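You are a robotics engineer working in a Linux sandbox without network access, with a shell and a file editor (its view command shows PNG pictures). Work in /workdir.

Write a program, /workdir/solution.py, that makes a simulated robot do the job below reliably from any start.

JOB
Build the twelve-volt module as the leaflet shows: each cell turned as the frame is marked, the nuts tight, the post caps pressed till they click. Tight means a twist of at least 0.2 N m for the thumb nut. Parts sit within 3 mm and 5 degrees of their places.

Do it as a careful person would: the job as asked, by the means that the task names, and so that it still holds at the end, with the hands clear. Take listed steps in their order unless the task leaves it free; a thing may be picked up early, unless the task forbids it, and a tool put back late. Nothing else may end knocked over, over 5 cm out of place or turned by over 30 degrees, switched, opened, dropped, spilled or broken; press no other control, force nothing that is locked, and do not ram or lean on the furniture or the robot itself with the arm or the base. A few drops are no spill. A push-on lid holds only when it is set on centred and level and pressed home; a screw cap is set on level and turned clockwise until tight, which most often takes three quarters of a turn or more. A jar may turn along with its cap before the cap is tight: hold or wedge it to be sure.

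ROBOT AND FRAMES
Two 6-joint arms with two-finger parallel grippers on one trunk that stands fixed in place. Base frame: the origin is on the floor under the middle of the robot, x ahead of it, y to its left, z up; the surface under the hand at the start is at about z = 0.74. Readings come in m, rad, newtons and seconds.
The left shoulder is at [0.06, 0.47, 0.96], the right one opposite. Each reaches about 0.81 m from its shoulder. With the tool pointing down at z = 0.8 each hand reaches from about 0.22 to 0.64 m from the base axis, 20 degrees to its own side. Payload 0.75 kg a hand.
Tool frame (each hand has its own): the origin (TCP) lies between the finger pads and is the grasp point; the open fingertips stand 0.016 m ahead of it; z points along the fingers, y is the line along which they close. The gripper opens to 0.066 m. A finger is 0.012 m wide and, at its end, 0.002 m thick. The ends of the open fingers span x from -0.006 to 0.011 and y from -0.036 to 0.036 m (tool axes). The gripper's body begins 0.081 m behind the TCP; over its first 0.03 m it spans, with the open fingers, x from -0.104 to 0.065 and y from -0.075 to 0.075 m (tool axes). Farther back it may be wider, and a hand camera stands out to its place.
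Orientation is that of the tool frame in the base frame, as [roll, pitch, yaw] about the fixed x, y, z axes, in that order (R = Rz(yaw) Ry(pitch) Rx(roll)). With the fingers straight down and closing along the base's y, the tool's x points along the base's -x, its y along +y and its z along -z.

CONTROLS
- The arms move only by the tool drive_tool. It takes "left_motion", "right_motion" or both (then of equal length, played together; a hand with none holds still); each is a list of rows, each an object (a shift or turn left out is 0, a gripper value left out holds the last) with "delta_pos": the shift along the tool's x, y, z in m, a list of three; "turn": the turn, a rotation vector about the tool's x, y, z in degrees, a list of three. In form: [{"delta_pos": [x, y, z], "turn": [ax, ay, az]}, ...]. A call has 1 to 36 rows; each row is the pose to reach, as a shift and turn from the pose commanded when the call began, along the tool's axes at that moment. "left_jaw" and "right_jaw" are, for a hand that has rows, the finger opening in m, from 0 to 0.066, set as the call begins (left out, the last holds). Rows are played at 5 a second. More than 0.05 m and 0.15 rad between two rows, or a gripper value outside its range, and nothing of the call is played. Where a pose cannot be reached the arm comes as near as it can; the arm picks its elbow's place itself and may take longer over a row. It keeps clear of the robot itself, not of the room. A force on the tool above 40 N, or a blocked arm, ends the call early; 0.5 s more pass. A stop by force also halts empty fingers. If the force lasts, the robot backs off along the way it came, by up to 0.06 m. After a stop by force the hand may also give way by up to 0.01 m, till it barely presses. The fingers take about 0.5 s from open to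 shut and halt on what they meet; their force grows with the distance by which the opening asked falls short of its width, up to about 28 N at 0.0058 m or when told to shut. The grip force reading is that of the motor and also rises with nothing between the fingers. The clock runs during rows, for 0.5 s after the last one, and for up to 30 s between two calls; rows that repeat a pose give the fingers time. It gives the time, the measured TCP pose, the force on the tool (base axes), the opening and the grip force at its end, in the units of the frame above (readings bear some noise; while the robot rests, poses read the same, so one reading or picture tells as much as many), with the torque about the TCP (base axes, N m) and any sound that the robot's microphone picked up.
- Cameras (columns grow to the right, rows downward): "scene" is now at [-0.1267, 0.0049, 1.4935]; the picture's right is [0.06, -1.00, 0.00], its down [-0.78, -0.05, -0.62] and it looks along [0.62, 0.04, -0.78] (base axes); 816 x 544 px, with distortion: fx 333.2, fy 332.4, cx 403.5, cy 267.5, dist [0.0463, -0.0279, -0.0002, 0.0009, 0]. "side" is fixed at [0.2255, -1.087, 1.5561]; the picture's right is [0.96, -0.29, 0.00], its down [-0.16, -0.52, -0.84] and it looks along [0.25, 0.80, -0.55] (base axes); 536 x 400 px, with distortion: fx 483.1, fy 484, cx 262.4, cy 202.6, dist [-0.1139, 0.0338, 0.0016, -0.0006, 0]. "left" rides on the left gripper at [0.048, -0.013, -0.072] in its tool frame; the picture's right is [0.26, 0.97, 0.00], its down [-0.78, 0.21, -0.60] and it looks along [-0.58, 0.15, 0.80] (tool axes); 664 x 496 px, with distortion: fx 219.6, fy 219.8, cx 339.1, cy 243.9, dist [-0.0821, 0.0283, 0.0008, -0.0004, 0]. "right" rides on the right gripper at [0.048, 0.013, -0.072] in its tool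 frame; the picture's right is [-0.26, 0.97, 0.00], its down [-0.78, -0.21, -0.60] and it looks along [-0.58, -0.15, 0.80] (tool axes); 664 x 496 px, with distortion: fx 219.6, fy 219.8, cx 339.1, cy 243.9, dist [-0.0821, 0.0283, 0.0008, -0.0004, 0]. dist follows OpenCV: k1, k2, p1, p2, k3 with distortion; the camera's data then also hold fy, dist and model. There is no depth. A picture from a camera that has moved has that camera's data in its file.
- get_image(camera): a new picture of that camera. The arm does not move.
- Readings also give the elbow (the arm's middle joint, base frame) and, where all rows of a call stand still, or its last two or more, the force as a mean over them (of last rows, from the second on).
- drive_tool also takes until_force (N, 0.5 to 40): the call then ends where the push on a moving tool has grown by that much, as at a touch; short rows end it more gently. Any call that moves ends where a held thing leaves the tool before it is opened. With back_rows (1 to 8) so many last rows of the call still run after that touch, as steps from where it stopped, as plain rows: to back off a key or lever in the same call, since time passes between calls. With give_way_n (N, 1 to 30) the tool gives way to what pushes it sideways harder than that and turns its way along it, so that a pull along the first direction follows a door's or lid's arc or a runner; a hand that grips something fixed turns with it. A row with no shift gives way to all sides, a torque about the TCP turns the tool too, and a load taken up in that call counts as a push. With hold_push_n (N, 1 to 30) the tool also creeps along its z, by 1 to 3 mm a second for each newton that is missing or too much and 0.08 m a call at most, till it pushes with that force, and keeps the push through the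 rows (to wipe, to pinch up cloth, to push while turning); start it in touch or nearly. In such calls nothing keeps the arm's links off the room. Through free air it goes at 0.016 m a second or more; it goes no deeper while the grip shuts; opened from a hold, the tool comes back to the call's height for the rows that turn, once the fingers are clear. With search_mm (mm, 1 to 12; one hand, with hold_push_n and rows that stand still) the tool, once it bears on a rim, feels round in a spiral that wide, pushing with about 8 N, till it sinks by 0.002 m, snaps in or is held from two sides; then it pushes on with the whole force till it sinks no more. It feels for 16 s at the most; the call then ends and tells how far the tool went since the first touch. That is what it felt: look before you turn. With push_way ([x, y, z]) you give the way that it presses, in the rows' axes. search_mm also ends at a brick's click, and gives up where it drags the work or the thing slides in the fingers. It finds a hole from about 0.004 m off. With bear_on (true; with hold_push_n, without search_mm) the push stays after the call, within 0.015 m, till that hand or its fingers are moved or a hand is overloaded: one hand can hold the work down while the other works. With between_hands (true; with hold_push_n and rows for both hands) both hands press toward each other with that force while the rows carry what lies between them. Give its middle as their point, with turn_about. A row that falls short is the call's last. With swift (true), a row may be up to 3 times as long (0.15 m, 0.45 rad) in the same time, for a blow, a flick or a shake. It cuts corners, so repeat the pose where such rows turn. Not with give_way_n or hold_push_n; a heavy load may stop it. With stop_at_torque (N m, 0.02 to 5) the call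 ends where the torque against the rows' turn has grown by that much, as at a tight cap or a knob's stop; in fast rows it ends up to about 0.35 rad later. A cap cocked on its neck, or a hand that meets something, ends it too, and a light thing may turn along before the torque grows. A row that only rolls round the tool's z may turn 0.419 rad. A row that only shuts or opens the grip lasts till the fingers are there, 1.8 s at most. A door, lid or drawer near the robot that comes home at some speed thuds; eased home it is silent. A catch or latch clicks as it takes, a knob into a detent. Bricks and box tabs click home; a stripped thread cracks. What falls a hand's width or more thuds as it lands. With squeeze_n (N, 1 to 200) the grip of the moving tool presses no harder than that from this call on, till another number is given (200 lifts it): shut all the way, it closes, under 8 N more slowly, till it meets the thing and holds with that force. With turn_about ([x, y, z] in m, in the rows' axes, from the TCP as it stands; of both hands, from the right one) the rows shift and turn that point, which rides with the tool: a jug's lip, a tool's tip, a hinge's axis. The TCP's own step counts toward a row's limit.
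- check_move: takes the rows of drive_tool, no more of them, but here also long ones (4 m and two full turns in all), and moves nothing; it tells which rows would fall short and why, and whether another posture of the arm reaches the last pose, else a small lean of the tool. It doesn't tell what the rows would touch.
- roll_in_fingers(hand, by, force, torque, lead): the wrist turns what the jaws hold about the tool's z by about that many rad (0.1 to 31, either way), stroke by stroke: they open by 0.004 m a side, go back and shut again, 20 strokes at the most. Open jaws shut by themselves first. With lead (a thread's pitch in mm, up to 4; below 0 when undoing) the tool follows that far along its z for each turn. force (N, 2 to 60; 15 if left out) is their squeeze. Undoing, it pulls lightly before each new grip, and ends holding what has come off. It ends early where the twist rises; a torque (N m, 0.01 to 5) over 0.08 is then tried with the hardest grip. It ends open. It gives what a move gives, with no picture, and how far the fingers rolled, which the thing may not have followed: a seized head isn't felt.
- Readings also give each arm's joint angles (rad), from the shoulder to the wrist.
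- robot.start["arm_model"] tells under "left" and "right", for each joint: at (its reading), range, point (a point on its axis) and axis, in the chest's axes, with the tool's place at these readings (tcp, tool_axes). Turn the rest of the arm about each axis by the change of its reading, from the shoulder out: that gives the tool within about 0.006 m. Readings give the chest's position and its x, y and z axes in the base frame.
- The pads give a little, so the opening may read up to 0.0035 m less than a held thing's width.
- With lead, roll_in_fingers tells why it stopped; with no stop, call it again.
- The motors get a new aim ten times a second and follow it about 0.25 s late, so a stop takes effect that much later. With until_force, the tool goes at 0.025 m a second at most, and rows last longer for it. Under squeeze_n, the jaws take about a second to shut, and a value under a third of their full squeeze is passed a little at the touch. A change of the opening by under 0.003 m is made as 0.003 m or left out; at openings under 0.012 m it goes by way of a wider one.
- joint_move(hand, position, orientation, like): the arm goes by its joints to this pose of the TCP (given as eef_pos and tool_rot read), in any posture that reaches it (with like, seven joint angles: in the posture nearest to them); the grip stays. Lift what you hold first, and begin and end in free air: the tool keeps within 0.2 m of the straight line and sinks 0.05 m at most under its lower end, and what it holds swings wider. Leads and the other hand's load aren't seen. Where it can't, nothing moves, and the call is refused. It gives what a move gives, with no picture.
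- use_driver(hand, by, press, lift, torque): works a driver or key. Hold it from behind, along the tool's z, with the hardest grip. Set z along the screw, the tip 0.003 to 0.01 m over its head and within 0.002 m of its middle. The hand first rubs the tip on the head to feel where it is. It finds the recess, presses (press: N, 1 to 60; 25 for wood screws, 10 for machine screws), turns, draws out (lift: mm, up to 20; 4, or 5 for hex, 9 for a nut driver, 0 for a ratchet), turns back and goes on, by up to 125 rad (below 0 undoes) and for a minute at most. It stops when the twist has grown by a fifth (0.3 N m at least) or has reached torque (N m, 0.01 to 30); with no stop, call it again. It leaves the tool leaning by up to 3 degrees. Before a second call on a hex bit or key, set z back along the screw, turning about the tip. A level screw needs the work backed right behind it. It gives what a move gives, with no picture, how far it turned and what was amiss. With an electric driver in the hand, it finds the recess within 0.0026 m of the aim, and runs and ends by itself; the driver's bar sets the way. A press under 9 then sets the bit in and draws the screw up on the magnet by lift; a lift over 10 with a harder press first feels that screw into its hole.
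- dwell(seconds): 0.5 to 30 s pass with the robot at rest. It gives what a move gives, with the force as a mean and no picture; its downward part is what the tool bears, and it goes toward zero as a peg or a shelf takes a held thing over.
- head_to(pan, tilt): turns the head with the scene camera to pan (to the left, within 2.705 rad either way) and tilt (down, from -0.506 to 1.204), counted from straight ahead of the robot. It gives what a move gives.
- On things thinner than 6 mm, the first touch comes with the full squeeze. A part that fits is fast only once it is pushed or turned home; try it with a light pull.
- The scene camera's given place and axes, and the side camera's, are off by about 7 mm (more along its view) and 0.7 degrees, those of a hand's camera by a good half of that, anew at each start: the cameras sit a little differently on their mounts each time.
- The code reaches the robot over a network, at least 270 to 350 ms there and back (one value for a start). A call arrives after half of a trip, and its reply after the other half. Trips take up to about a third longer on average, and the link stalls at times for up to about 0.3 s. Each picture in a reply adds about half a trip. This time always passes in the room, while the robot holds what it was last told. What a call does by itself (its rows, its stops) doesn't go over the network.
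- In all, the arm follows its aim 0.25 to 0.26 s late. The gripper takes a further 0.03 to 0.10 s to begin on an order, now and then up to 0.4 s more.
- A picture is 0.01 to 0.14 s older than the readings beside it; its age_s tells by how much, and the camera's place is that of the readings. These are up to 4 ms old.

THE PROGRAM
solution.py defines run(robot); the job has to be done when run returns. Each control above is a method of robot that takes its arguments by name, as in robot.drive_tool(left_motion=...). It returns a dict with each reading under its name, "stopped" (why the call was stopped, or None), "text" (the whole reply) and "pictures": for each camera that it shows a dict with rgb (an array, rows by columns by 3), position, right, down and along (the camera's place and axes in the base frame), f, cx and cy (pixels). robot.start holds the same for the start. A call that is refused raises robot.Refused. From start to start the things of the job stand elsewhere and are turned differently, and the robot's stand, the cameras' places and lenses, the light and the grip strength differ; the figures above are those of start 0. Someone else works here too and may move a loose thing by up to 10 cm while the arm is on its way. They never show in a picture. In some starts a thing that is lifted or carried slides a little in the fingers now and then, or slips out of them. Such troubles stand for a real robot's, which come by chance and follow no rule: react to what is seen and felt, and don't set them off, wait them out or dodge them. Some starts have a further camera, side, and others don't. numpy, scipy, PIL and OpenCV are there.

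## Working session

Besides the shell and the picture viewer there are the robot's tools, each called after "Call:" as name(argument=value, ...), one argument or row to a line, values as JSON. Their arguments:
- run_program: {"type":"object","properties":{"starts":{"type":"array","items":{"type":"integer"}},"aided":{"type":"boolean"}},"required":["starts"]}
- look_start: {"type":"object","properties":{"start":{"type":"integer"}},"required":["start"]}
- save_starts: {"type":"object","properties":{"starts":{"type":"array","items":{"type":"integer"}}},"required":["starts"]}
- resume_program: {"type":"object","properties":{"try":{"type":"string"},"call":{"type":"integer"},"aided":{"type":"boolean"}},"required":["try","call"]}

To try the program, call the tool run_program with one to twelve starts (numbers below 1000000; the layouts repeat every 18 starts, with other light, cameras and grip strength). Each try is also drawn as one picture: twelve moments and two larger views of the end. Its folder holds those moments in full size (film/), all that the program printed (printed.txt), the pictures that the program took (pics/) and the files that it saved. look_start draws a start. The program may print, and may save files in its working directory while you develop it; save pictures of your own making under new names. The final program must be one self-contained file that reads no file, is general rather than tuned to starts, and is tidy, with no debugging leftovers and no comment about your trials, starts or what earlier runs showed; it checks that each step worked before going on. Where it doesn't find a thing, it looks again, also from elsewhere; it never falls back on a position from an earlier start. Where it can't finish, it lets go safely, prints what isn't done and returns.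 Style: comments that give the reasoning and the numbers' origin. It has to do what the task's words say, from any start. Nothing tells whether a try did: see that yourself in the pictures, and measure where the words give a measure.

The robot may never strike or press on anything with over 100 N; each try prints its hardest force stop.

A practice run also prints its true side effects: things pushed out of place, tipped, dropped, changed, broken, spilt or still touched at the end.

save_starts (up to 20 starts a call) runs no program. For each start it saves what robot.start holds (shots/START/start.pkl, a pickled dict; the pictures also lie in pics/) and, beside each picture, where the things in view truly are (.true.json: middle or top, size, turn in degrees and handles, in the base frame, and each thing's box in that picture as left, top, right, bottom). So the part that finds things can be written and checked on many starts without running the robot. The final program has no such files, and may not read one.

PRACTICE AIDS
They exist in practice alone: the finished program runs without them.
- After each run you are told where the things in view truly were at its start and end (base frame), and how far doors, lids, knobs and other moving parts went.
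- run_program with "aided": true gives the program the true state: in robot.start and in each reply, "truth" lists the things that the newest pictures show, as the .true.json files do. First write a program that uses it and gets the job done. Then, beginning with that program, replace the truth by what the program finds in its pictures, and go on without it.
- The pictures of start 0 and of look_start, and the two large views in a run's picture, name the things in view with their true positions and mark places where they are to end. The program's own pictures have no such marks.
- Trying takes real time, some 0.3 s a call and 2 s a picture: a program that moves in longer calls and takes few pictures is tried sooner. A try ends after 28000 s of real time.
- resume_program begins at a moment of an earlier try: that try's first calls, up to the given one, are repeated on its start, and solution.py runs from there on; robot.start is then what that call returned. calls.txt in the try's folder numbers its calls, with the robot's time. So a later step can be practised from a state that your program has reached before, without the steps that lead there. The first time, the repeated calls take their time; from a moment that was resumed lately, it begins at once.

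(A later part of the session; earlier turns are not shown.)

View /workdir/pics/m.png

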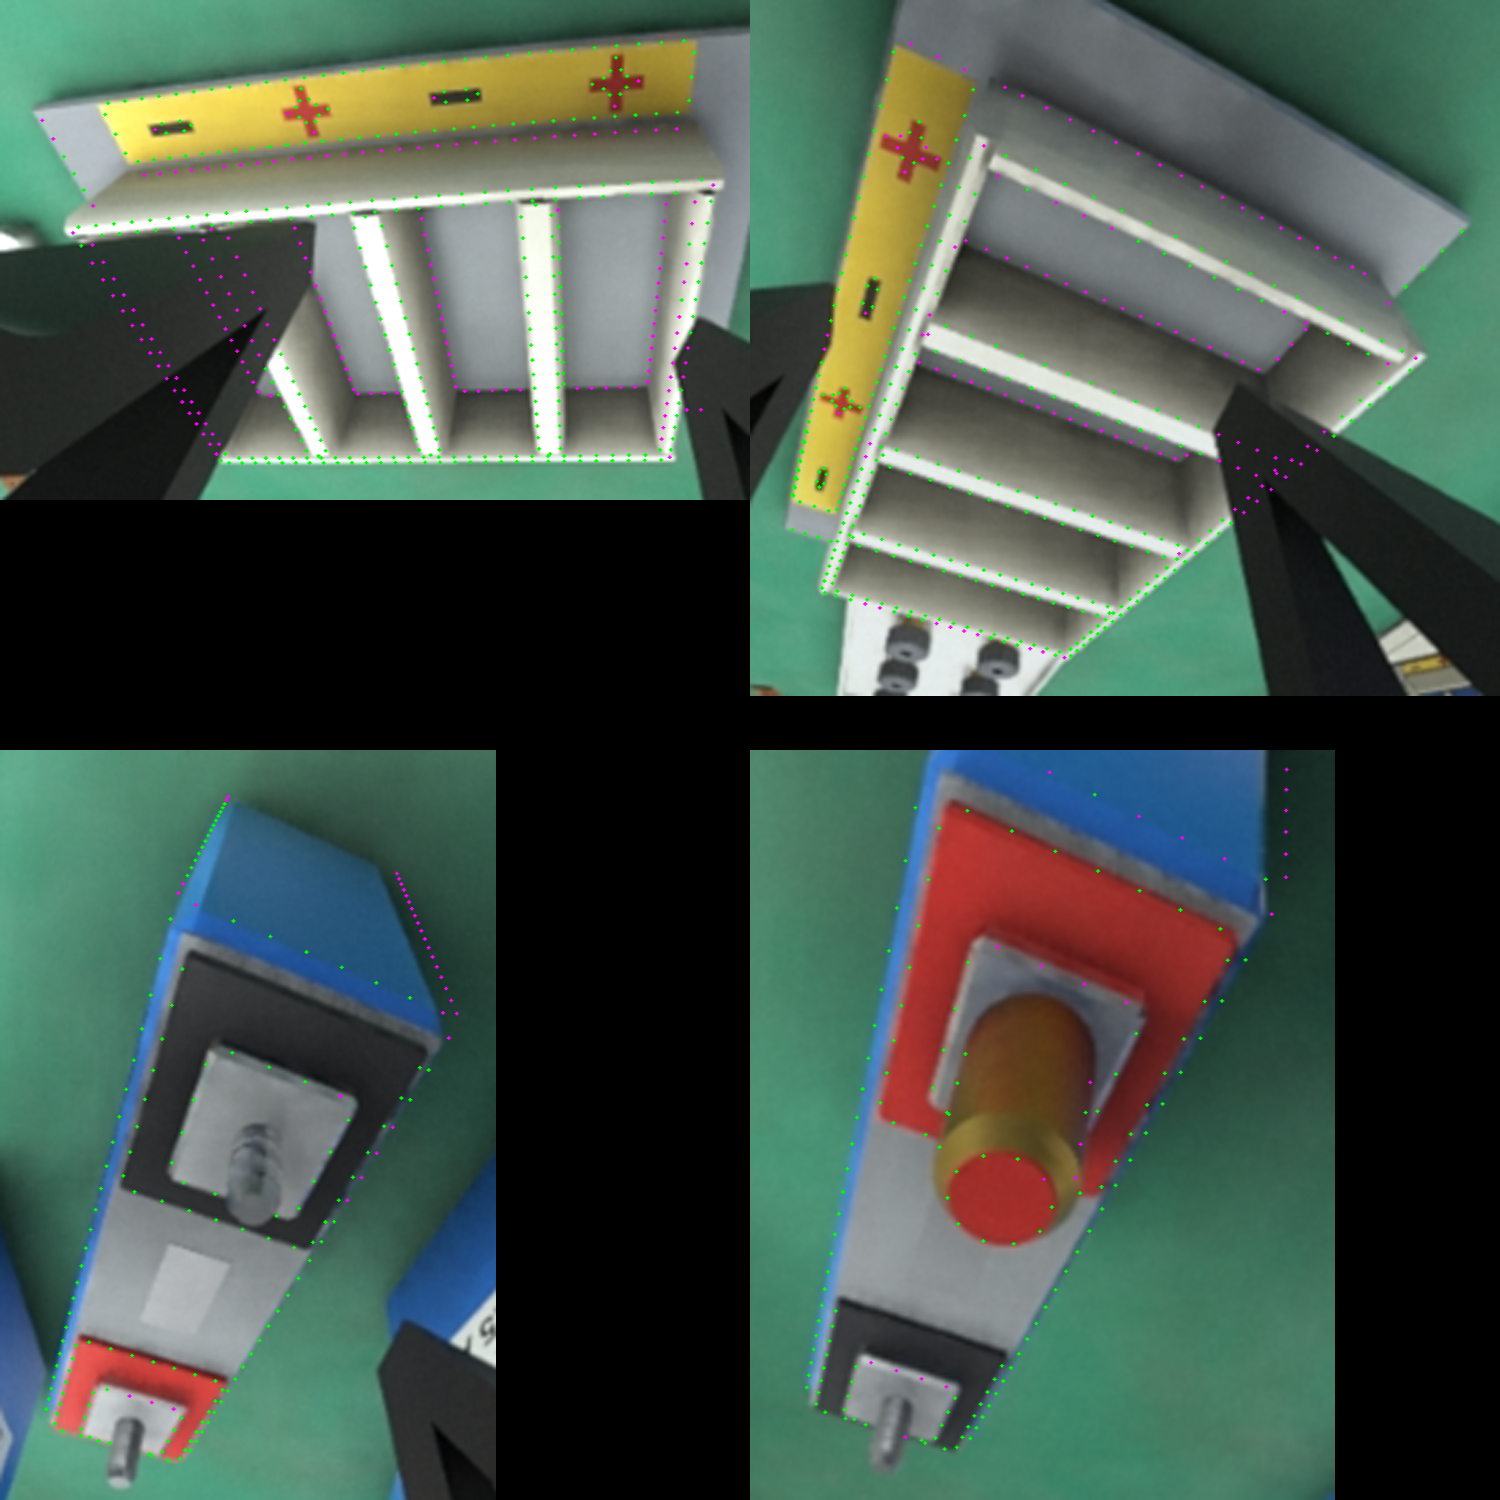

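```bash
cd /workdir && ls -la . src dev runs && cat src/a_geometry.py src/b_shapes.py
```

```text
.:
total 48
drwxr-xr-x  8 agent agent 4096 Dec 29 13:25 .
drwxr-xr-x 22 root  root  4096 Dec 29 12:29 ..
-rw-r--r--  1 agent agent  414 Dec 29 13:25 build.py
drwxr-xr-x  2 agent agent 4096 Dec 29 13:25 dev
drwxr-xr-x  2 agent agent 4096 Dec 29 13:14 pics
drwxr-xr-x 13 agent agent 4096 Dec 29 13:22 runs
drwxr-xr-x 20 agent agent 4096 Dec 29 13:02 shots
-rw-r--r--  1 agent agent 4195 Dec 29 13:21 solution.py
drwxr-xr-x  2 agent agent 4096 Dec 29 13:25 src
drwxr-xr-x  3 agent agent 4096 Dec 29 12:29 start0
-rw-r--r--  1 agent agent 1081 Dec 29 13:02 summ.py

dev:
total 60
drwxr-xr-x 2 agent agent  4096 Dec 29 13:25 .
drwxr-xr-x 8 agent agent  4096 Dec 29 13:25 ..
-rw-r--r-- 1 agent agent  2523 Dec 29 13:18 ba_cell.py
-rw-r--r-- 1 agent agent  2426 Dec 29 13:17 ba_frame.py
-rw-r--r-- 1 agent agent  2960 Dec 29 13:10 base0.py
-rw-r--r-- 1 agent agent   893 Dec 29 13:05 kin0.py
-rw-r--r-- 1 agent agent 20330 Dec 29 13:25 lib.py
-rw-r--r-- 1 agent agent   665 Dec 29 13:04 mont.py
-rw-r--r-- 1 agent agent   764 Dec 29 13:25 t1.py
-rw-r--r-- 1 agent agent  2209 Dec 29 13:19 util.py
-rw-r--r-- 1 agent agent   767 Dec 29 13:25 viz.py

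runs:
total 52
drwxr-xr-x 13 agent agent 4096 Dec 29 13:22 .
drwxr-xr-x  8 agent agent 4096 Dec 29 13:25 ..
drwxr-xr-x  4 agent agent 4096 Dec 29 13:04 002_start0
drwxr-xr-x  4 agent agent 4096 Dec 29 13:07 003_start0
drwxr-xr-x  4 agent agent 4096 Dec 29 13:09 004_start0
drwxr-xr-x  4 agent agent 4096 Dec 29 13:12 005_start0
drwxr-xr-x  4 agent agent 4096 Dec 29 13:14 006_start0
drwxr-xr-x  4 agent agent 4096 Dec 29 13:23 007_start1
drwxr-xr-x  4 agent agent 4096 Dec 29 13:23 007_start13
drwxr-xr-x  4 agent agent 4096 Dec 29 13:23 007_start2
drwxr-xr-x  4 agent agent 4096 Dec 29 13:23 007_start3
drwxr-xr-x  4 agent agent 4096 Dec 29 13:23 007_start5
drwxr-xr-x  4 agent agent 4096 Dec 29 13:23 007_start8

src:
total 36
drwxr-xr-x 2 agent agent  4096 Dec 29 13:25 .
drwxr-xr-x 8 agent agent  4096 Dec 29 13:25 ..
-rw-r--r-- 1 agent agent  1553 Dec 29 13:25 a_geometry.py
-rw-r--r-- 1 agent agent 10318 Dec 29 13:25 b_shapes.py
-rw-r--r-- 1 agent agent  8459 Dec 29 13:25 c_view.py
import itertools

import cv2
import numpy as np
from scipy.spatial.transform import Rotation

MM = 1e-3
DEG = np.pi / 180


# ------------------------------------------------------------------ poses (4 x 4 matrices)

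def pose(R=np.eye(3), p=(0, 0, 0)):
    T = np.eye(4)
    T[:3, :3], T[:3, 3] = R, p
    return T


def inv(T):
    return pose(T[:3, :3].T, -T[:3, :3].T @ T[:3, 3])


def apply(T, points):
    return np.asarray(points, float) @ T[:3, :3].T + T[:3, 3]


def rot(vector):
    return Rotation.from_rotvec(vector).as_matrix()


def rotvec(R):
    return Rotation.from_matrix(R).as_rotvec()


def rot_y(a):
    c, s = np.cos(a), np.sin(a)
    return np.array([[c, 0, s], [0, 1, 0], [-s, 0, c]])


def rot_z(a):
    c, s = np.cos(a), np.sin(a)
    return np.array([[c, -s, 0], [s, c, 0], [0, 0, 1]])


def upright(x, y, z, yaw=0.0):
    return pose(rot_z(yaw), (x, y, z))


def shifted(T, d):
    return pose(T[:3, :3], T[:3, 3] + d)


def yaw_of(T):
    return np.arctan2(T[1, 0] - T[0, 1], T[0, 0] + T[1, 1])


def tilt_of(T):
    return np.arccos(np.clip(T[2, 2], -1, 1))


def wrap(a, period=2 * np.pi):
    return (a + period / 2) % period - period / 2


def nudged(T, d):
    """T shifted by d[:3] and turned by d[3:] about its own origin, both along the outer axes."""
    return pose(rot(d[3:]) @ T[:3, :3], T[:3, 3] + d[:3])


def difference(A, B):
    """The six numbers d for which nudged(B, d) is A."""
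    return np.r_[A[:3, 3] - B[:3, 3], rotvec(A[:3, :3] @ B[:3, :3].T)]


def norm(v):
    return np.linalg.norm(v, axis=-1)


# ------------------------------------------------------------------ the parts' shapes and colours

# RGB of a level face and of an upright face under the bench's light. The fits use only the
# direction of the step between two of them, so brightness and colour cast may differ.
COLOURS = {
    'mat': ((85, 148, 118), (85, 148, 118)),
    'blue': ((50, 125, 220), (42, 100, 170)),
    'lid': ((165, 167, 170), (120, 122, 125)),
    'red': ((205, 58, 52), (140, 42, 38)),
    'black': ((54, 55, 58), (36, 38, 40)),
    'pad': ((185, 187, 188), (130, 130, 130)),
    'steel': ((150, 150, 152), (120, 120, 124)),
    'brass': ((150, 125, 55), (135, 95, 35)),
    'plate': ((140, 145, 152), (100, 108, 112)),
    'cream': ((235, 237, 228), (150, 148, 130)),
    'yellow': ((205, 180, 70), (205, 180, 70)),
    'label': ((215, 222, 218), (215, 222, 218)),
    'copper': ((175, 108, 70), (80, 60, 30)),
    'sleeve': ((250, 140, 55), (195, 95, 35)),
    'knob': ((110, 112, 120), (76, 78, 82)),
    'bore': ((22, 22, 22), (22, 22, 22)),
    'tray': ((222, 220, 215), (200, 198, 194)),
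}
MATERIAL = {name: k for k, name in enumerate(COLOURS)}


def opponent(rgb):
    """Brightness, red - green and blue - yellow."""
    mix = np.float32([[1 / 3, .8, -.4], [1 / 3, -.8, -.4], [1 / 3, 0, .8]])
    return np.asarray(rgb, np.float32) @ mix


PALETTE = opponent(list(COLOURS.values()))


class Shape:
    """A part as tapered boxes and cones along its own z, with points on its visible edges.

    Sizes are given in mm. The origin is the middle of the face that the part stands on.
    """

    def __init__(self, spacing):
        self.spacing = spacing * MM
        self.boxes, self.cones, self.flanks = [], [], []
        self.points, self.tangents = np.zeros((0, 3)), np.zeros((0, 3))
        self.low, self.high = np.full(3, np.inf), np.full(3, -np.inf)

    def line(self, a, b):
        n = int(max(1, round(norm(b - a) / self.spacing)))
        self.points = np.r_[self.points, a + np.outer((np.arange(n) + .5) / n, b - a)]
        self.tangents = np.r_[self.tangents, np.tile((b - a) / norm(b - a), (n, 1))]

    def circle(self, centre, r):
        n = int(max(10, 2 * np.pi * r / self.spacing))
        a = np.arange(n) * 2 * np.pi / n
        self.points = np.r_[self.points, centre + r * np.c_[np.cos(a), np.sin(a), 0 * a]]
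        self.tangents = np.r_[self.tangents, np.c_[-np.sin(a), np.cos(a), 0 * a]]

    def grow(self, centre, half, z):
        self.low = np.minimum(self.low, np.r_[centre - half, z[0]])
        self.high = np.maximum(self.high, np.r_[centre + half, z[1]])

    def box(self, material, centre, half, z, taper=0.0, edges='t', holes=()):
        """taper: how much the half sizes shrink to the top; edges: top, bottom, upright."""
        c, h, z, taper = (np.array(v, float) * MM for v in (centre, half, z, taper))
        slope = taper / (z[1] - z[0])
        normals = np.array([[1, 0, slope], [-1, 0, slope], [0, 1, slope], [0, -1, slope],
                            [0, 0, 1], [0, 0, -1]], float)
        offsets = np.r_[np.array([c[0], -c[0], c[1], -c[1]]) + np.repeat(h, 2) + slope * z[0],
                        z[1], -z[0]]
        holes = np.reshape(holes, (-1, 3)) * MM
        self.boxes.append((normals, offsets, MATERIAL[material], holes))
        signs = np.array([[1, 1], [-1, 1], [-1, -1], [1, -1]])
        foot = np.c_[c + signs * h, np.full(4, z[0])]
        top = np.c_[c + signs * (h - taper), np.full(4, z[1])]
        for k in range(4):
            for kind, a, b in (('t', top[k - 1], top[k]), ('b', foot[k - 1], foot[k]),
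                               ('u', foot[k], top[k])):
                if kind in edges:
                    self.line(a, b)
        for x, y, r in holes:
            self.circle(np.array([x, y, z[1]]), r)
        self.grow(c, h, z)

    def cone(self, material, centre, radii, z, edges='tu'):
        c, r, z = (np.array(v, float) * MM for v in (centre, np.resize(radii, 2), z))
        self.cones.append((c, r, z, MATERIAL[material]))
        for kind, k in (('b', 0), ('t', 1)):
            if kind in edges:
                self.circle(np.r_[c, z[k]], r[k])
        if 'u' in edges:
            self.flanks.append((c, r[0], z))
        self.grow(c, r.max(), z)

    def outline(self, eye):
        """Edge points and their directions, with the cylinders' flanks as seen from eye."""
        points, tangents = [self.points], [self.tangents]
        for c, r, z in self.flanks:
            away = eye[:2] - c
            if norm(away) > 1.2 * r:
                n = int(max(2, (z[1] - z[0]) / self.spacing))
                heights = z[0] + (np.arange(n) + .5) / n * (z[1] - z[0])
                for side in (-1, 1):
                    a = np.arctan2(away[1], away[0]) + side * np.arccos(r / norm(away))
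                    xy = c + r * np.array([np.cos(a), np.sin(a)])
                    points.append(np.c_[np.tile(xy, (n, 1)), heights])
                    tangents.append(np.tile([0., 0., 1.], (n, 1)))
        return np.concatenate(points), np.concatenate(tangents)

    def cast(self, eye, rays):
        """For each unit ray from eye: distance to the part, material, and z of the normal."""
        reach = np.full(len(rays), np.inf)
        material, level = np.zeros(len(rays), int), np.ones(len(rays))
        middle = (self.low + self.high) / 2 - eye
        along = rays @ middle
        near = np.flatnonzero(middle @ middle - along * np.abs(along)
                              < norm(self.high - self.low) ** 2 / 4)
        d = rays[near].T + 1e-12

        def enter(t, hit, what, normal_z):
            hit = hit & (t > 0) & (t < reach[near])
            k = near[hit]
            reach[k], material[k], level[k] = t[hit], what, normal_z[hit]

        for normals, offsets, what, holes in self.boxes:
            rate = normals @ d
            t = (offsets - normals @ eye)[:, None] / rate
            t_in = np.where(rate < 0, t, -np.inf)
            face, first = t_in.argmax(0), t_in.max(0)
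            hit = first < np.where(rate > 0, t, np.inf).min(0)
            for x, y, r in holes:
                hit &= np.hypot(eye[0] + first * d[0] - x, eye[1] + first * d[1] - y) > r
            enter(first, hit, what, (normals[:, 2] / norm(normals))[face])
        for c, r, z, what in self.cones:
            o, slope = eye[:2] - c, (r[1] - r[0]) / (z[1] - z[0])
            r_eye = r[0] + slope * (eye[2] - z[0])
            a = d[0] ** 2 + d[1] ** 2 - (slope * d[2]) ** 2
            b = o @ d[:2] - r_eye * slope * d[2]
            disc = b * b - a * (o @ o - r_eye ** 2)
            t = (-b - np.sqrt(np.maximum(disc, 0))) / a
            height = eye[2] + t * d[2]
            enter(t, (disc > 0) & (height > z[0]) & (height < z[1]), what,
                  np.full(len(t), -slope / np.hypot(1, slope)))
            for k in (0, 1):
                t = (z[k] - eye[2]) / d[2]
                enter(t, np.hypot(o[0] + t * d[0], o[1] + t * d[1]) < r[k], what,
                      np.full(len(t), 2. * k - 1))
        return reach, material, level


# The sizes below are the parts' own, in mm, by triangulation from close views.
PITCH = 46 * MM             # from slot to slot, and between a link's holes
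SLOT_X = 6.5 * MM           # the slots' middle lies this far behind the plate's
FLOOR = 8 * MM              # the plate's thickness
WALL_TOP = 45 * MM
STUD_X = 32 * MM            # from a cell's middle to either terminal
LID_TOP, PAD_TOP, STUD_TOP, POST_TOP = 80.6 * MM, 85.8 * MM, 99.5 * MM, 107 * MM


def frame_shape():
    """x runs along the slots, away from the marked strip; y to the left, towards slot 1."""
    s = Shape(spacing=6)
    s.box('plate', (0, 0), (73, 115), (0, 6.5), edges='')
    s.box('plate', (0, 0), (73, 115), (6.5, 8), taper=1.5)
    s.box('yellow', (-61.6, 0), (9.4, 90.2), (8, 8.1))
    for k, y in enumerate((69, 23, -23, -69)):
        s.box('black' if k % 2 else 'red', (-61.6, y), (1.5, 6.5), (8.1, 8.2))
        if k % 2 == 0:
            s.box('red', (-61.6, y), (6.5, 1.5), (8.1, 8.2))
    for x in (6.5 - 52.3, 6.5 + 52.3):
        s.box('cream', (x, 0), (1.6, 90.5), (8, 45), edges='tb')
    for y in (-88.5, 88.5):
        s.box('cream', (6.5, y), (51, 2), (8, 45), edges='tb')
    for y in (-46, 0, 46):
        s.box('cream', (6.5, y), (51, 5.5), (8, 42), edges='b')
        s.box('cream', (6.5, y), (51, 5.5), (42, 45), taper=1.5)
    return s


def cell_shape(post=None):
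    """x runs from the black terminal to the red one; post names the end that has a post."""
    s = Shape(spacing=4)
    s.box('blue', (0, 0), (48, 15), (0, 3), taper=-2, edges='b')
    s.box('blue', (0, 0), (50, 17), (3, 77), edges='u')
    s.box('blue', (0, 0), (50, 17), (77, 80), taper=2, edges='b')
    s.box('lid', (0, 0), (48, 15), (80, 80.6), edges='')
    for colour, x in (('red', 32), ('black', -32)):
        s.box(colour, (x, 0), (15.3, 14.2), (80.6, 81.8))
        s.box('pad', (x, 0), (8.7, 8.7), (81.8, 85.8))
        if colour == post:
            s.cone('brass', (x, 0), 6.5, (85.8, 105), edges='u')
            s.cone('brass', (x, 0), (6.5, 4.8), (105, 106.9), edges='')
            s.cone(colour, (x, 0), 4.8, (106.9, 107), edges='t')
        else:
            s.cone('steel', (x, 0), 2.6, (85.8, 99.5), edges='')
    return s


def link_shape():
    """y runs from hole to hole."""
    s = Shape(spacing=2.5)
    for side in (-1, 1):
        s.box('copper', (0, 20.5 * side), (9, 12.5), (0, 1.5), holes=[(0, 23 * side, 4)])
        s.box('sleeve', (0, 6.3 * side), (9.5, 1.7), (0, 11), edges='')
    s.box('sleeve', (0, 0), (9.5, 8), (11, 14))
    return s


def nut_shape():
    s = Shape(spacing=2)
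    s.cone('brass', (0, 0), 7, (0, 6), edges='')
    s.cone('knob', (0, 0), 11.8, (6, 17), edges='bu')
    s.cone('knob', (0, 0), (11.8, 10.8), (17, 18), edges='b')
    s.cone('bore', (0, 0), 3.3, (18, 18.05), edges='t')
    return s


def cap_shape(colour):
    s = Shape(spacing=2)
    s.cone(colour, (0, 0), 11, (0, 23), edges='bu')
    s.cone(colour, (0, 0), (11, 9), (23, 26), edges='tb')
    return s


SHAPES = {
    'frame': frame_shape(), 'link': link_shape(), 'nut': nut_shape(),
    'cell': cell_shape(), 'red-post cell': cell_shape('red'),
    'black-post cell': cell_shape('black'),
    'red cap': cap_shape('red'), 'black cap': cap_shape('black'),
}
```

```bash
cd /workdir && cat src/c_view.py build.py dev/base0.py dev/util.py dev/viz.py dev/t1.py
```

```text
# ------------------------------------------------------------------ pictures

class View:
    """One picture, with the pose of its camera in whatever frame the caller works in."""

    def __init__(self, picture, camera=None):
        self.rgb = np.asarray(picture['rgb'])
        self.size = np.array(self.rgb.shape[1::-1])
        self.focal = np.array([picture['f'], picture.get('fy', picture['f'])])
        self.centre = np.array([picture['cx'], picture['cy']])
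        self.dist = np.array(picture.get('dist', np.zeros(5)), float)
        self.camera = told_pose(picture) if camera is None else camera
        self.colour = cv2.GaussianBlur(opponent(self.rgb), (0, 0), 0.6)
        self.hidden = np.zeros(self.rgb.shape[:2], np.uint8)
        self.classes = None

    @property
    def eye(self):
        return self.camera[:3, 3]

    def distort(self, xy):
        k1, k2, p1, p2, k3 = self.dist
        x, y = xy[..., 0], xy[..., 1]
        r = x * x + y * y
        g = 1 + r * (k1 + r * (k2 + r * k3))
        return np.stack([x * g + 2 * p1 * x * y + p2 * (r + 2 * x * x),
                         y * g + p1 * (r + 2 * y * y) + 2 * p2 * x * y], -1)

    def project(self, points):
        c = apply(inv(self.camera), points)
        xy = c[..., :2] / np.maximum(c[..., 2:], 1e-4)
        # The lens model holds only within the picture; farther out it goes on straight.
        excess = np.maximum(norm(xy)[..., None] / 2.2, 1)
        return self.distort(xy / excess) * np.minimum(excess, 20) * self.focal + self.centre

    def rays(self, uv):
        want = (np.asarray(uv, float) - self.centre) / self.focal
        xy = want.copy()
        for _ in range(10):
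            xy += 0.8 * (want - self.distort(xy))
        d = np.concatenate([xy, np.ones_like(xy[..., :1])], -1) @ self.camera[:3, :3].T
        return d / norm(d)[..., None]

    def on_plane(self, uv, z):
        d = self.rays(uv)
        return self.eye + d * ((z - self.eye[2]) / d[..., 2])[..., None]

    def shows(self, uv):
        """Which of these pixels lie in the picture and beside the fingers."""
        k = np.clip(np.round(uv), 0, self.size - 1).astype(int)
        inside = ((uv > 2) & (uv < self.size - 3)).all(-1)
        return inside & (self.hidden[k[..., 1], k[..., 0]] == 0)

    def sample(self, uv):
        uv = np.float32(uv)
        return cv2.remap(self.colour, uv[..., 0], uv[..., 1], cv2.INTER_LINEAR,
                         borderMode=cv2.BORDER_REPLICATE)


def told_pose(picture):
    axes = np.c_[picture['right'], picture['down'], picture['along']]
    return pose(Rotation.from_matrix(axes).as_matrix(), picture['position'])


def cast(bodies, eye, rays, floor='mat'):
    """Nearest hit among (shape, pose) pairs: distance, material, expected colour and index."""
    reach, which = np.full(len(rays), np.inf), np.full(len(rays), -1)
    material, level = np.full(len(rays), MATERIAL[floor]), np.ones(len(rays))
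    for k, (shape, T) in enumerate(bodies):
        t, m, z = shape.cast(apply(inv(T), eye), rays @ T[:3, :3])
        hit = t < reach
        reach[hit], material[hit], level[hit], which[hit] = t[hit], m[hit], z[hit], k
    level = np.clip(level, 0, 1)[:, None]
    return reach, material, PALETTE[material, 0] * level + PALETTE[material, 1] * (1 - level), which


class Fit:
    """A fitted pose with its 6 x 6 covariance, and how well the picture bears it out."""

    def __init__(self, T, covariance=np.eye(6), support=0.0, count=0):
        self.T, self.covariance, self.support, self.count = T, covariance, support, count


HALF_PROFILE = 4            # pixels to either side of an edge that are compared


def edge_profiles(view, own, others, floor):
    """The visible edge points of the bodies own, and the colour steps expected across each."""
    points, tangents = [], []
    for shape, T in own:
        p, t = shape.outline(apply(inv(T), view.eye))
        points.append(apply(T, p))
        tangents.append(t @ T[:3, :3].T)
    points, tangents = np.concatenate(points), np.concatenate(tangents)
    uv = view.project(points)
    run = view.project(points + MM * tangents) - uv
    across = run[:, ::-1] * [1, -1] / (norm(run)[:, None] + 1e-9)
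    distance = norm(points - view.eye)
    keep = view.shows(uv + 3 * across) & view.shows(uv - 3 * across) & (norm(run) > 1e-2)
    first = cast(own + others, view.eye, (points - view.eye) / distance[:, None])[0]
    keep &= first > distance - 0.8 * MM
    points, uv, across = points[keep], uv[keep], across[keep]
    steps = np.arange(-HALF_PROFILE, HALF_PROFILE) + .5
    rays = view.rays(uv[:, None] + steps[:, None] * across[:, None]).reshape(-1, 3)
    colour = cast(own + others, view.eye, rays, floor)[2].reshape(len(uv), len(steps), 3)
    slope = np.diff(colour, axis=1)
    keep = norm(slope[:, HALF_PROFILE - 1]) > 18
    # Spread each step as the lens does, and trust the edge itself more than its neighbours.
    k = np.arange(1 - HALF_PROFILE, HALF_PROFILE)
    spread = np.exp(-.5 * (k[:, None] - k) ** 2) * np.exp(-.5 * (k / 2.5) ** 2)
    slope = np.einsum('ij,njc->nic', spread, slope[keep])
    return points[keep], uv[keep], across[keep], slope / norm(slope.reshape(-1, 3 * len(k)))[:, None, None]


def edge_matches(view, uv, across, slope, span):
    """For each edge point, strength and likeness of the picture's step at shifts up to span."""
    steps = np.arange(-HALF_PROFILE - span, HALF_PROFILE + span) + .5
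    seen = np.diff(view.sample(uv[:, None] + steps[:, None] * across[:, None]), axis=1)
    windows = np.lib.stride_tricks.sliding_window_view(seen, slope.shape[1], axis=1)
    strength = np.einsum('nsck,nkc->ns', windows, slope)
    # The 6 is the level of the cameras' grain: fainter steps count for little.
    likeness = strength / np.sqrt((windows ** 2).sum((2, 3)) + 6 ** 2)
    free = view.shows(uv[:, None] + np.arange(-span, span + 1)[:, None] * across[:, None])
    return strength, np.where(free, likeness, 0)


def refine(view, T, parts, spread, others=(), floor='mat', spans=(6, 3, 2), prior=None):
    """Fits the pose T of parts [(shape, pose on T)] to the edges in the picture.

    spread holds the standard deviations of the prior pose (T unless given), in the order of
    difference(), or is its covariance. others are bodies that hide them or lie behind them.
    """
    prior = T if prior is None else prior
    spread = np.asarray(spread, float)
    belief = np.linalg.inv(spread) if spread.ndim == 2 else np.diag(spread ** -2)
    fit = Fit(T, np.linalg.inv(belief))
    for span in spans:
        own = [(shape, T @ local) for shape, local in parts]
        points, uv, across, slope = edge_profiles(view, own, list(others), floor)
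        if len(points) < 8:
            return Fit(T, np.linalg.inv(belief))
        strength, likeness = edge_matches(view, uv, across, slope, span + 1)
        # Every peak along the search line is a candidate for the edge.
        before, here, after = strength[:, :-2], strength[:, 1:-1], strength[:, 2:]
        merit = np.where((here >= before) & (here > after), np.clip(likeness[:, 1:-1], 0, 1) ** 3, 0)
        curve = np.minimum(before - 2 * here + after, -1e-6)
        places = np.arange(-span, span + 1) + np.clip((before - after) / (2 * curve), -.5, .5)
        arm = points - T[:3, 3]
        moves = [np.tile(a, (len(arm), 1)) for a in np.eye(3)] + [np.cross(a, arm) for a in np.eye(3)]
        J = np.stack([((view.project(points + 1e-5 * m) - uv) * across).sum(1) for m in moves], 1) / 1e-5
        off, step = difference(T, prior), np.zeros(6)
        # Neighbouring points share their errors, so all together count as some 40 of 0.5 px.
        worth = min(1, 40 / len(points)) / 0.5 ** 2
        for width in np.geomspace(max(span / 1.5, 1), max(span / 5, .7), 6):
            share = merit * np.exp(-.5 * ((places - (J @ step)[:, None]) / width) ** 2)
            total = share.sum(1)
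            weight = total / (total + 0.08)
            aim = (share * places).sum(1) / (total + 1e-9)
            known = worth * (J.T * weight) @ J + belief
            step = np.linalg.solve(known, worth * (J.T * weight) @ aim - belief @ off)
        T = nudged(T, step)
        close = (merit * (np.abs(places - (J @ step)[:, None]) < 1.3)).max(1) > 0.5 ** 3
        fit = Fit(T, np.linalg.inv(known), close.mean(), len(points))
        fit.debug = (uv + across * (J @ step)[:, None], close, uv + across * aim[:, None], points, across, weight)
    return fit


import glob,sys,re
src=''.join(open(f).read() for f in sorted(glob.glob('/workdir/src/*.py')))
open('/workdir/dev/lib.py','w').write(src)
if len(sys.argv)>1:
    extra=''.join(open(f).read() for f in sys.argv[1:] if f!='final')
    if sys.argv[1]=='final': src=''.join(l for l in src.splitlines(True) if '.debug' not in l and '# DEV' not in l)
    open('/workdir/solution.py','w').write((src+extra).rstrip()+'\n')
import numpy as np, cv2, pickle, time
from scipy.spatial.transform import Rotation as Rot

def rpy(r): return Rot.from_euler('xyz', r).as_matrix()
def down(yaw=0.0, pitch=0.0):
    # yaw: deg about base z; pitch: deg, fingers lean forward
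    R0=np.diag([-1.,1.,-1.])
    return Rot.from_euler('z',yaw,degrees=True).as_matrix()@Rot.from_euler('y',-pitch,degrees=True).as_matrix()@R0
class Arm:
    def __init__(s, robot, name):
        s.robot=robot; s.n=name; s.last=robot.start
        s.p=np.array(robot.start[name+'_eef_pos']); s.R=rpy(robot.start[name+'_tool_rot'])
    def rows(s,p,R,step=0.04,ang=0.13):
        d=s.R.T@(np.array(p)-s.p); rv=Rot.from_matrix(s.R.T@R).as_rotvec()
        n=int(max(1,np.ceil(np.linalg.norm(d)/step),np.ceil(np.linalg.norm(rv)/ang)))
        return [dict(delta_pos=(d*k/n).tolist(),turn=np.degrees(rv*k/n).tolist()) for k in range(1,n+1)]
    def go(s,p,R=None,jaw=None,step=0.04,hold=0,**kw):
        R=s.R if R is None else R
        rows=s.rows(p,R,step); rows+= [rows[-1]]*hold
        a={s.n+'_motion':rows}
        if jaw is not None: a[s.n+'_jaw']=jaw
        r=s.robot.drive_tool(**a,**kw)
        s.p=np.array(p,float); s.R=R; s.last=r
        return r
UP,FORE,HAND,OFF=np.hypot(.3,.0595),.3,.1998,np.arctan2(.0595,.3)
def sh(n): return np.array([.06,.47 if n=='left' else -.47,.96])
def wrist_r(n,p,R): return np.linalg.norm(np.array(p)-HAND*R[:,2]-sh(n))
def tr(r,name): return [t for t in r['truth'] if name in t['name']]
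def mk(robot):
    L=Arm(robot,'left'); R=Arm(robot,'right')
    def go(A,p,yaw,pitch,pic=True,what='frame',hold=2,**kw):
        Q=down(yaw,pitch); w=wrist_r(A.n,p,Q)
        if w>0.6: print('skip',p,w); return
        r=A.go(p,Q,hold=hold,**kw)
        print(A.n,np.round(p,4),'w %.3f'%w,r[A.n+'_eef_pos'],r[A.n+'_tool_rot'],'F',r[A.n+'_force'],r[A.n+'_moment'],r[A.n+'_width'],r['stopped'],r['time'])
        if pic:
            r2=robot.get_image(camera=A.n if pic is True else pic); print('   ',[(t['centre'],t['yaw'],t['tilt']) for t in tr(r2,what)])
        return r
    return L,R,go
def Rz(a): c,s=np.cos(a),np.sin(a); return np.array([[c,-s,0],[s,c,0],[0,0,1.]])
def Ry(a): c,s=np.cos(a),np.sin(a); return np.array([[c,0,s],[0,1,0],[-s,0,c]])
def fk(n,q):
    # q: 6 joints with all vertical axes counted about +z
    A=Rz(q[0])@Ry(q[1]); B=A@Ry(q[2]); R=B@Rz(q[3])@Ry(q[4])@Rz(q[5])
    return sh(n)+A@[.0595,0,.3]+B@[0,0,.3]+HAND*R[:,2],R
def ik(n,p,R):
    w=np.array(p)-HAND*R[:,2]-sh(n); q0=np.arctan2(w[1],w[0]); r=np.hypot(w[0],w[1]); d=np.linalg.norm(w)
    e=np.arccos(np.clip((d*d-UP*UP-FORE*FORE)/(2*UP*FORE),-1,1))
    q1=np.arctan2(r,w[2])-np.arctan2(FORE*np.sin(e),UP+FORE*np.cos(e))-OFF; q2=e+OFF
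    M=(Rz(q0)@Ry(q1+q2)).T@R
    return np.array([q0,q1,q2,np.arctan2(M[1,2],M[0,2]),np.arccos(np.clip(M[2,2],-1,1)),np.arctan2(M[2,1],-M[2,0])])
def qread(n,r):
    q=np.array(r[n+'_joint angles'])[[0,1,3,4,5,6]]
    return q*([-1,1,1,-1,1,-1] if n=='left' else 1)
import json,cv2,numpy as np,glob
np.set_printoptions(precision=4,suppress=True,linewidth=180)
def load(f):
    f=f[:-4] if f.endswith('.png') else f
    d=json.load(open(f+'.json')); d={k:(np.array(v) if isinstance(v,list) else v) for k,v in d.items()}
    d['rgb']=cv2.imread(f+'.png')[...,::-1].copy(); return d
def crop(im,x0,y0,x1,y1,s,grid=20,flip=False):
    c=cv2.resize(np.ascontiguousarray(im[y0:y1,x0:x1,::-1]),None,fx=s,fy=s,interpolation=cv2.INTER_CUBIC)
    if grid:
        for x in range(-(-x0//grid)*grid,x1,grid):
            X=int((x-x0+.5)*s); cv2.line(c,(X,0),(X,8),(0,0,255),1); cv2.putText(c,str(x),(X-12,20),0,0.4,(0,0,255),1)
            for y in range(-(-y0//grid)*grid,y1,grid): cv2.circle(c,(X,int((y-y0+.5)*s)),1,(0,0,255),-1)
        for y in range(-(-y0//grid)*grid,y1,grid):
            Y=int((y-y0+.5)*s); cv2.putText(c,str(y),(0,Y+4),0,0.4,(0,0,255),1)
    return c
def tile(ims,cols):
    h=max(i.shape[0] for i in ims); w=max(i.shape[1] for i in ims)
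    ims=[cv2.copyMakeBorder(i,0,h-i.shape[0],0,w-i.shape[1],0) for i in ims]
    while len(ims)%cols: ims.append(np.zeros_like(ims[0]))
    return np.vstack([np.hstack(ims[i:i+cols]) for i in range(0,len(ims),cols)])
from scipy.spatial.transform import Rotation as Rot
from scipy.optimize import least_squares
def proj(pic,Pc):
    Pc=np.atleast_2d(Pc); x=Pc[:,0]/Pc[:,2]; y=Pc[:,1]/Pc[:,2]; k1,k2,p1,p2,k3=pic['dist']; r=x*x+y*y; g=1+r*(k1+r*(k2+r*k3))
    return np.c_[pic['f']*(x*g+2*p1*x*y+p2*(r+2*x*x))+pic['cx'],pic['fy']*(y*g+p1*(r+2*y*y)+2*p2*x*y)+pic['cy']]
def camR(pic):
    return Rot.from_matrix(np.c_[pic['right'],pic['down'],pic['along']]).as_matrix()
def ortho(pic,z=.74,x0=.15,x1=.95,y0=-.8,y1=.8,res=.004):
    xs=np.arange(x1,x0,-res); ys=np.arange(y1,y0,-res); X,Y=np.meshgrid(xs,ys,indexing='ij')
    P=np.stack([X,Y,np.full_like(X,z)],-1).reshape(-1,3)
    uv=proj(pic,(P-pic['position'])@camR(pic)).reshape(*X.shape,2).astype('f4')
    return cv2.remap(pic['rgb'],uv[...,0],uv[...,1],cv2.INTER_LINEAR)
def truth(s):
    T={}
    for f in glob.glob(f'/workdir/shots/{s}/pics/*.true.json'):
        for t in json.load(open(f))['things']: T[(t['name'],tuple(t['centre']))]=t
    return list(T.values())
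import cv2,numpy as np
def overlay(view,fits,s=3,pad=15,box=None):
    pts=np.concatenate([f.debug[0] for f in fits if hasattr(f,'debug')] or [np.array([[330,240.]])])
    x0,y0=np.maximum(pts.min(0)-pad,0).astype(int); x1,y1=np.minimum(pts.max(0)+pad,view.size).astype(int)
    if box: x0,y0,x1,y1=box
    if s>20: s=s/max(x1-x0,y1-y0)
    im=view.rgb[y0:y1,x0:x1,::-1].copy(); h=view.hidden[y0:y1,x0:x1]>0; im[h]=im[h]*.7+np.array([60,0,40])
    im=cv2.resize(im,None,fx=s,fy=s,interpolation=cv2.INTER_CUBIC)
    for f in fits:
        if not hasattr(f,'debug'): continue
        for p,c in zip(f.debug[0],f.debug[1]):
            cv2.circle(im,tuple(np.round(((p-[x0,y0]+.5)*s-.5)*8).astype(int)),10,(0,255,0) if c else (255,0,255),-1,cv2.LINE_AA,3)
    return im
from util import *; from lib import *; from viz import *; import time
P='../runs/006_start0/pics/'
ims=[]
E0=rot(np.array([-1.6,1.5,2.1])*DEG)
for n,k,T in [('006_left','frame',upright(.538,.013,.74,-7*DEG)),('013_left','frame',upright(.538,.013,.74,-7*DEG)),('027_left','cell',upright(.573,.277,.74,-8*DEG)),('042_left','red-post cell',upright(.657,.208,.74,192*DEG))]:
    v=View(load(P+n)); v.camera=pose(E0@v.camera[:3,:3],v.eye+[.003,.002,0]); t=time.time()
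    f=refine(v,T,[(SHAPES[k],np.eye(4))],[.01,.01,.01,.05,.05,.05],spans=(10,6,3,2))
    print(n,difference(f.T,T)*[1e3,1e3,1e3,57,57,57],f.support,f.count,np.sqrt(np.diag(f.covariance))*[1e3,1e3,1e3,57,57,57],time.time()-t)
    ims.append(overlay(v,[f],750))
cv2.imwrite('../pics/m.png',tile(ims,2))
```

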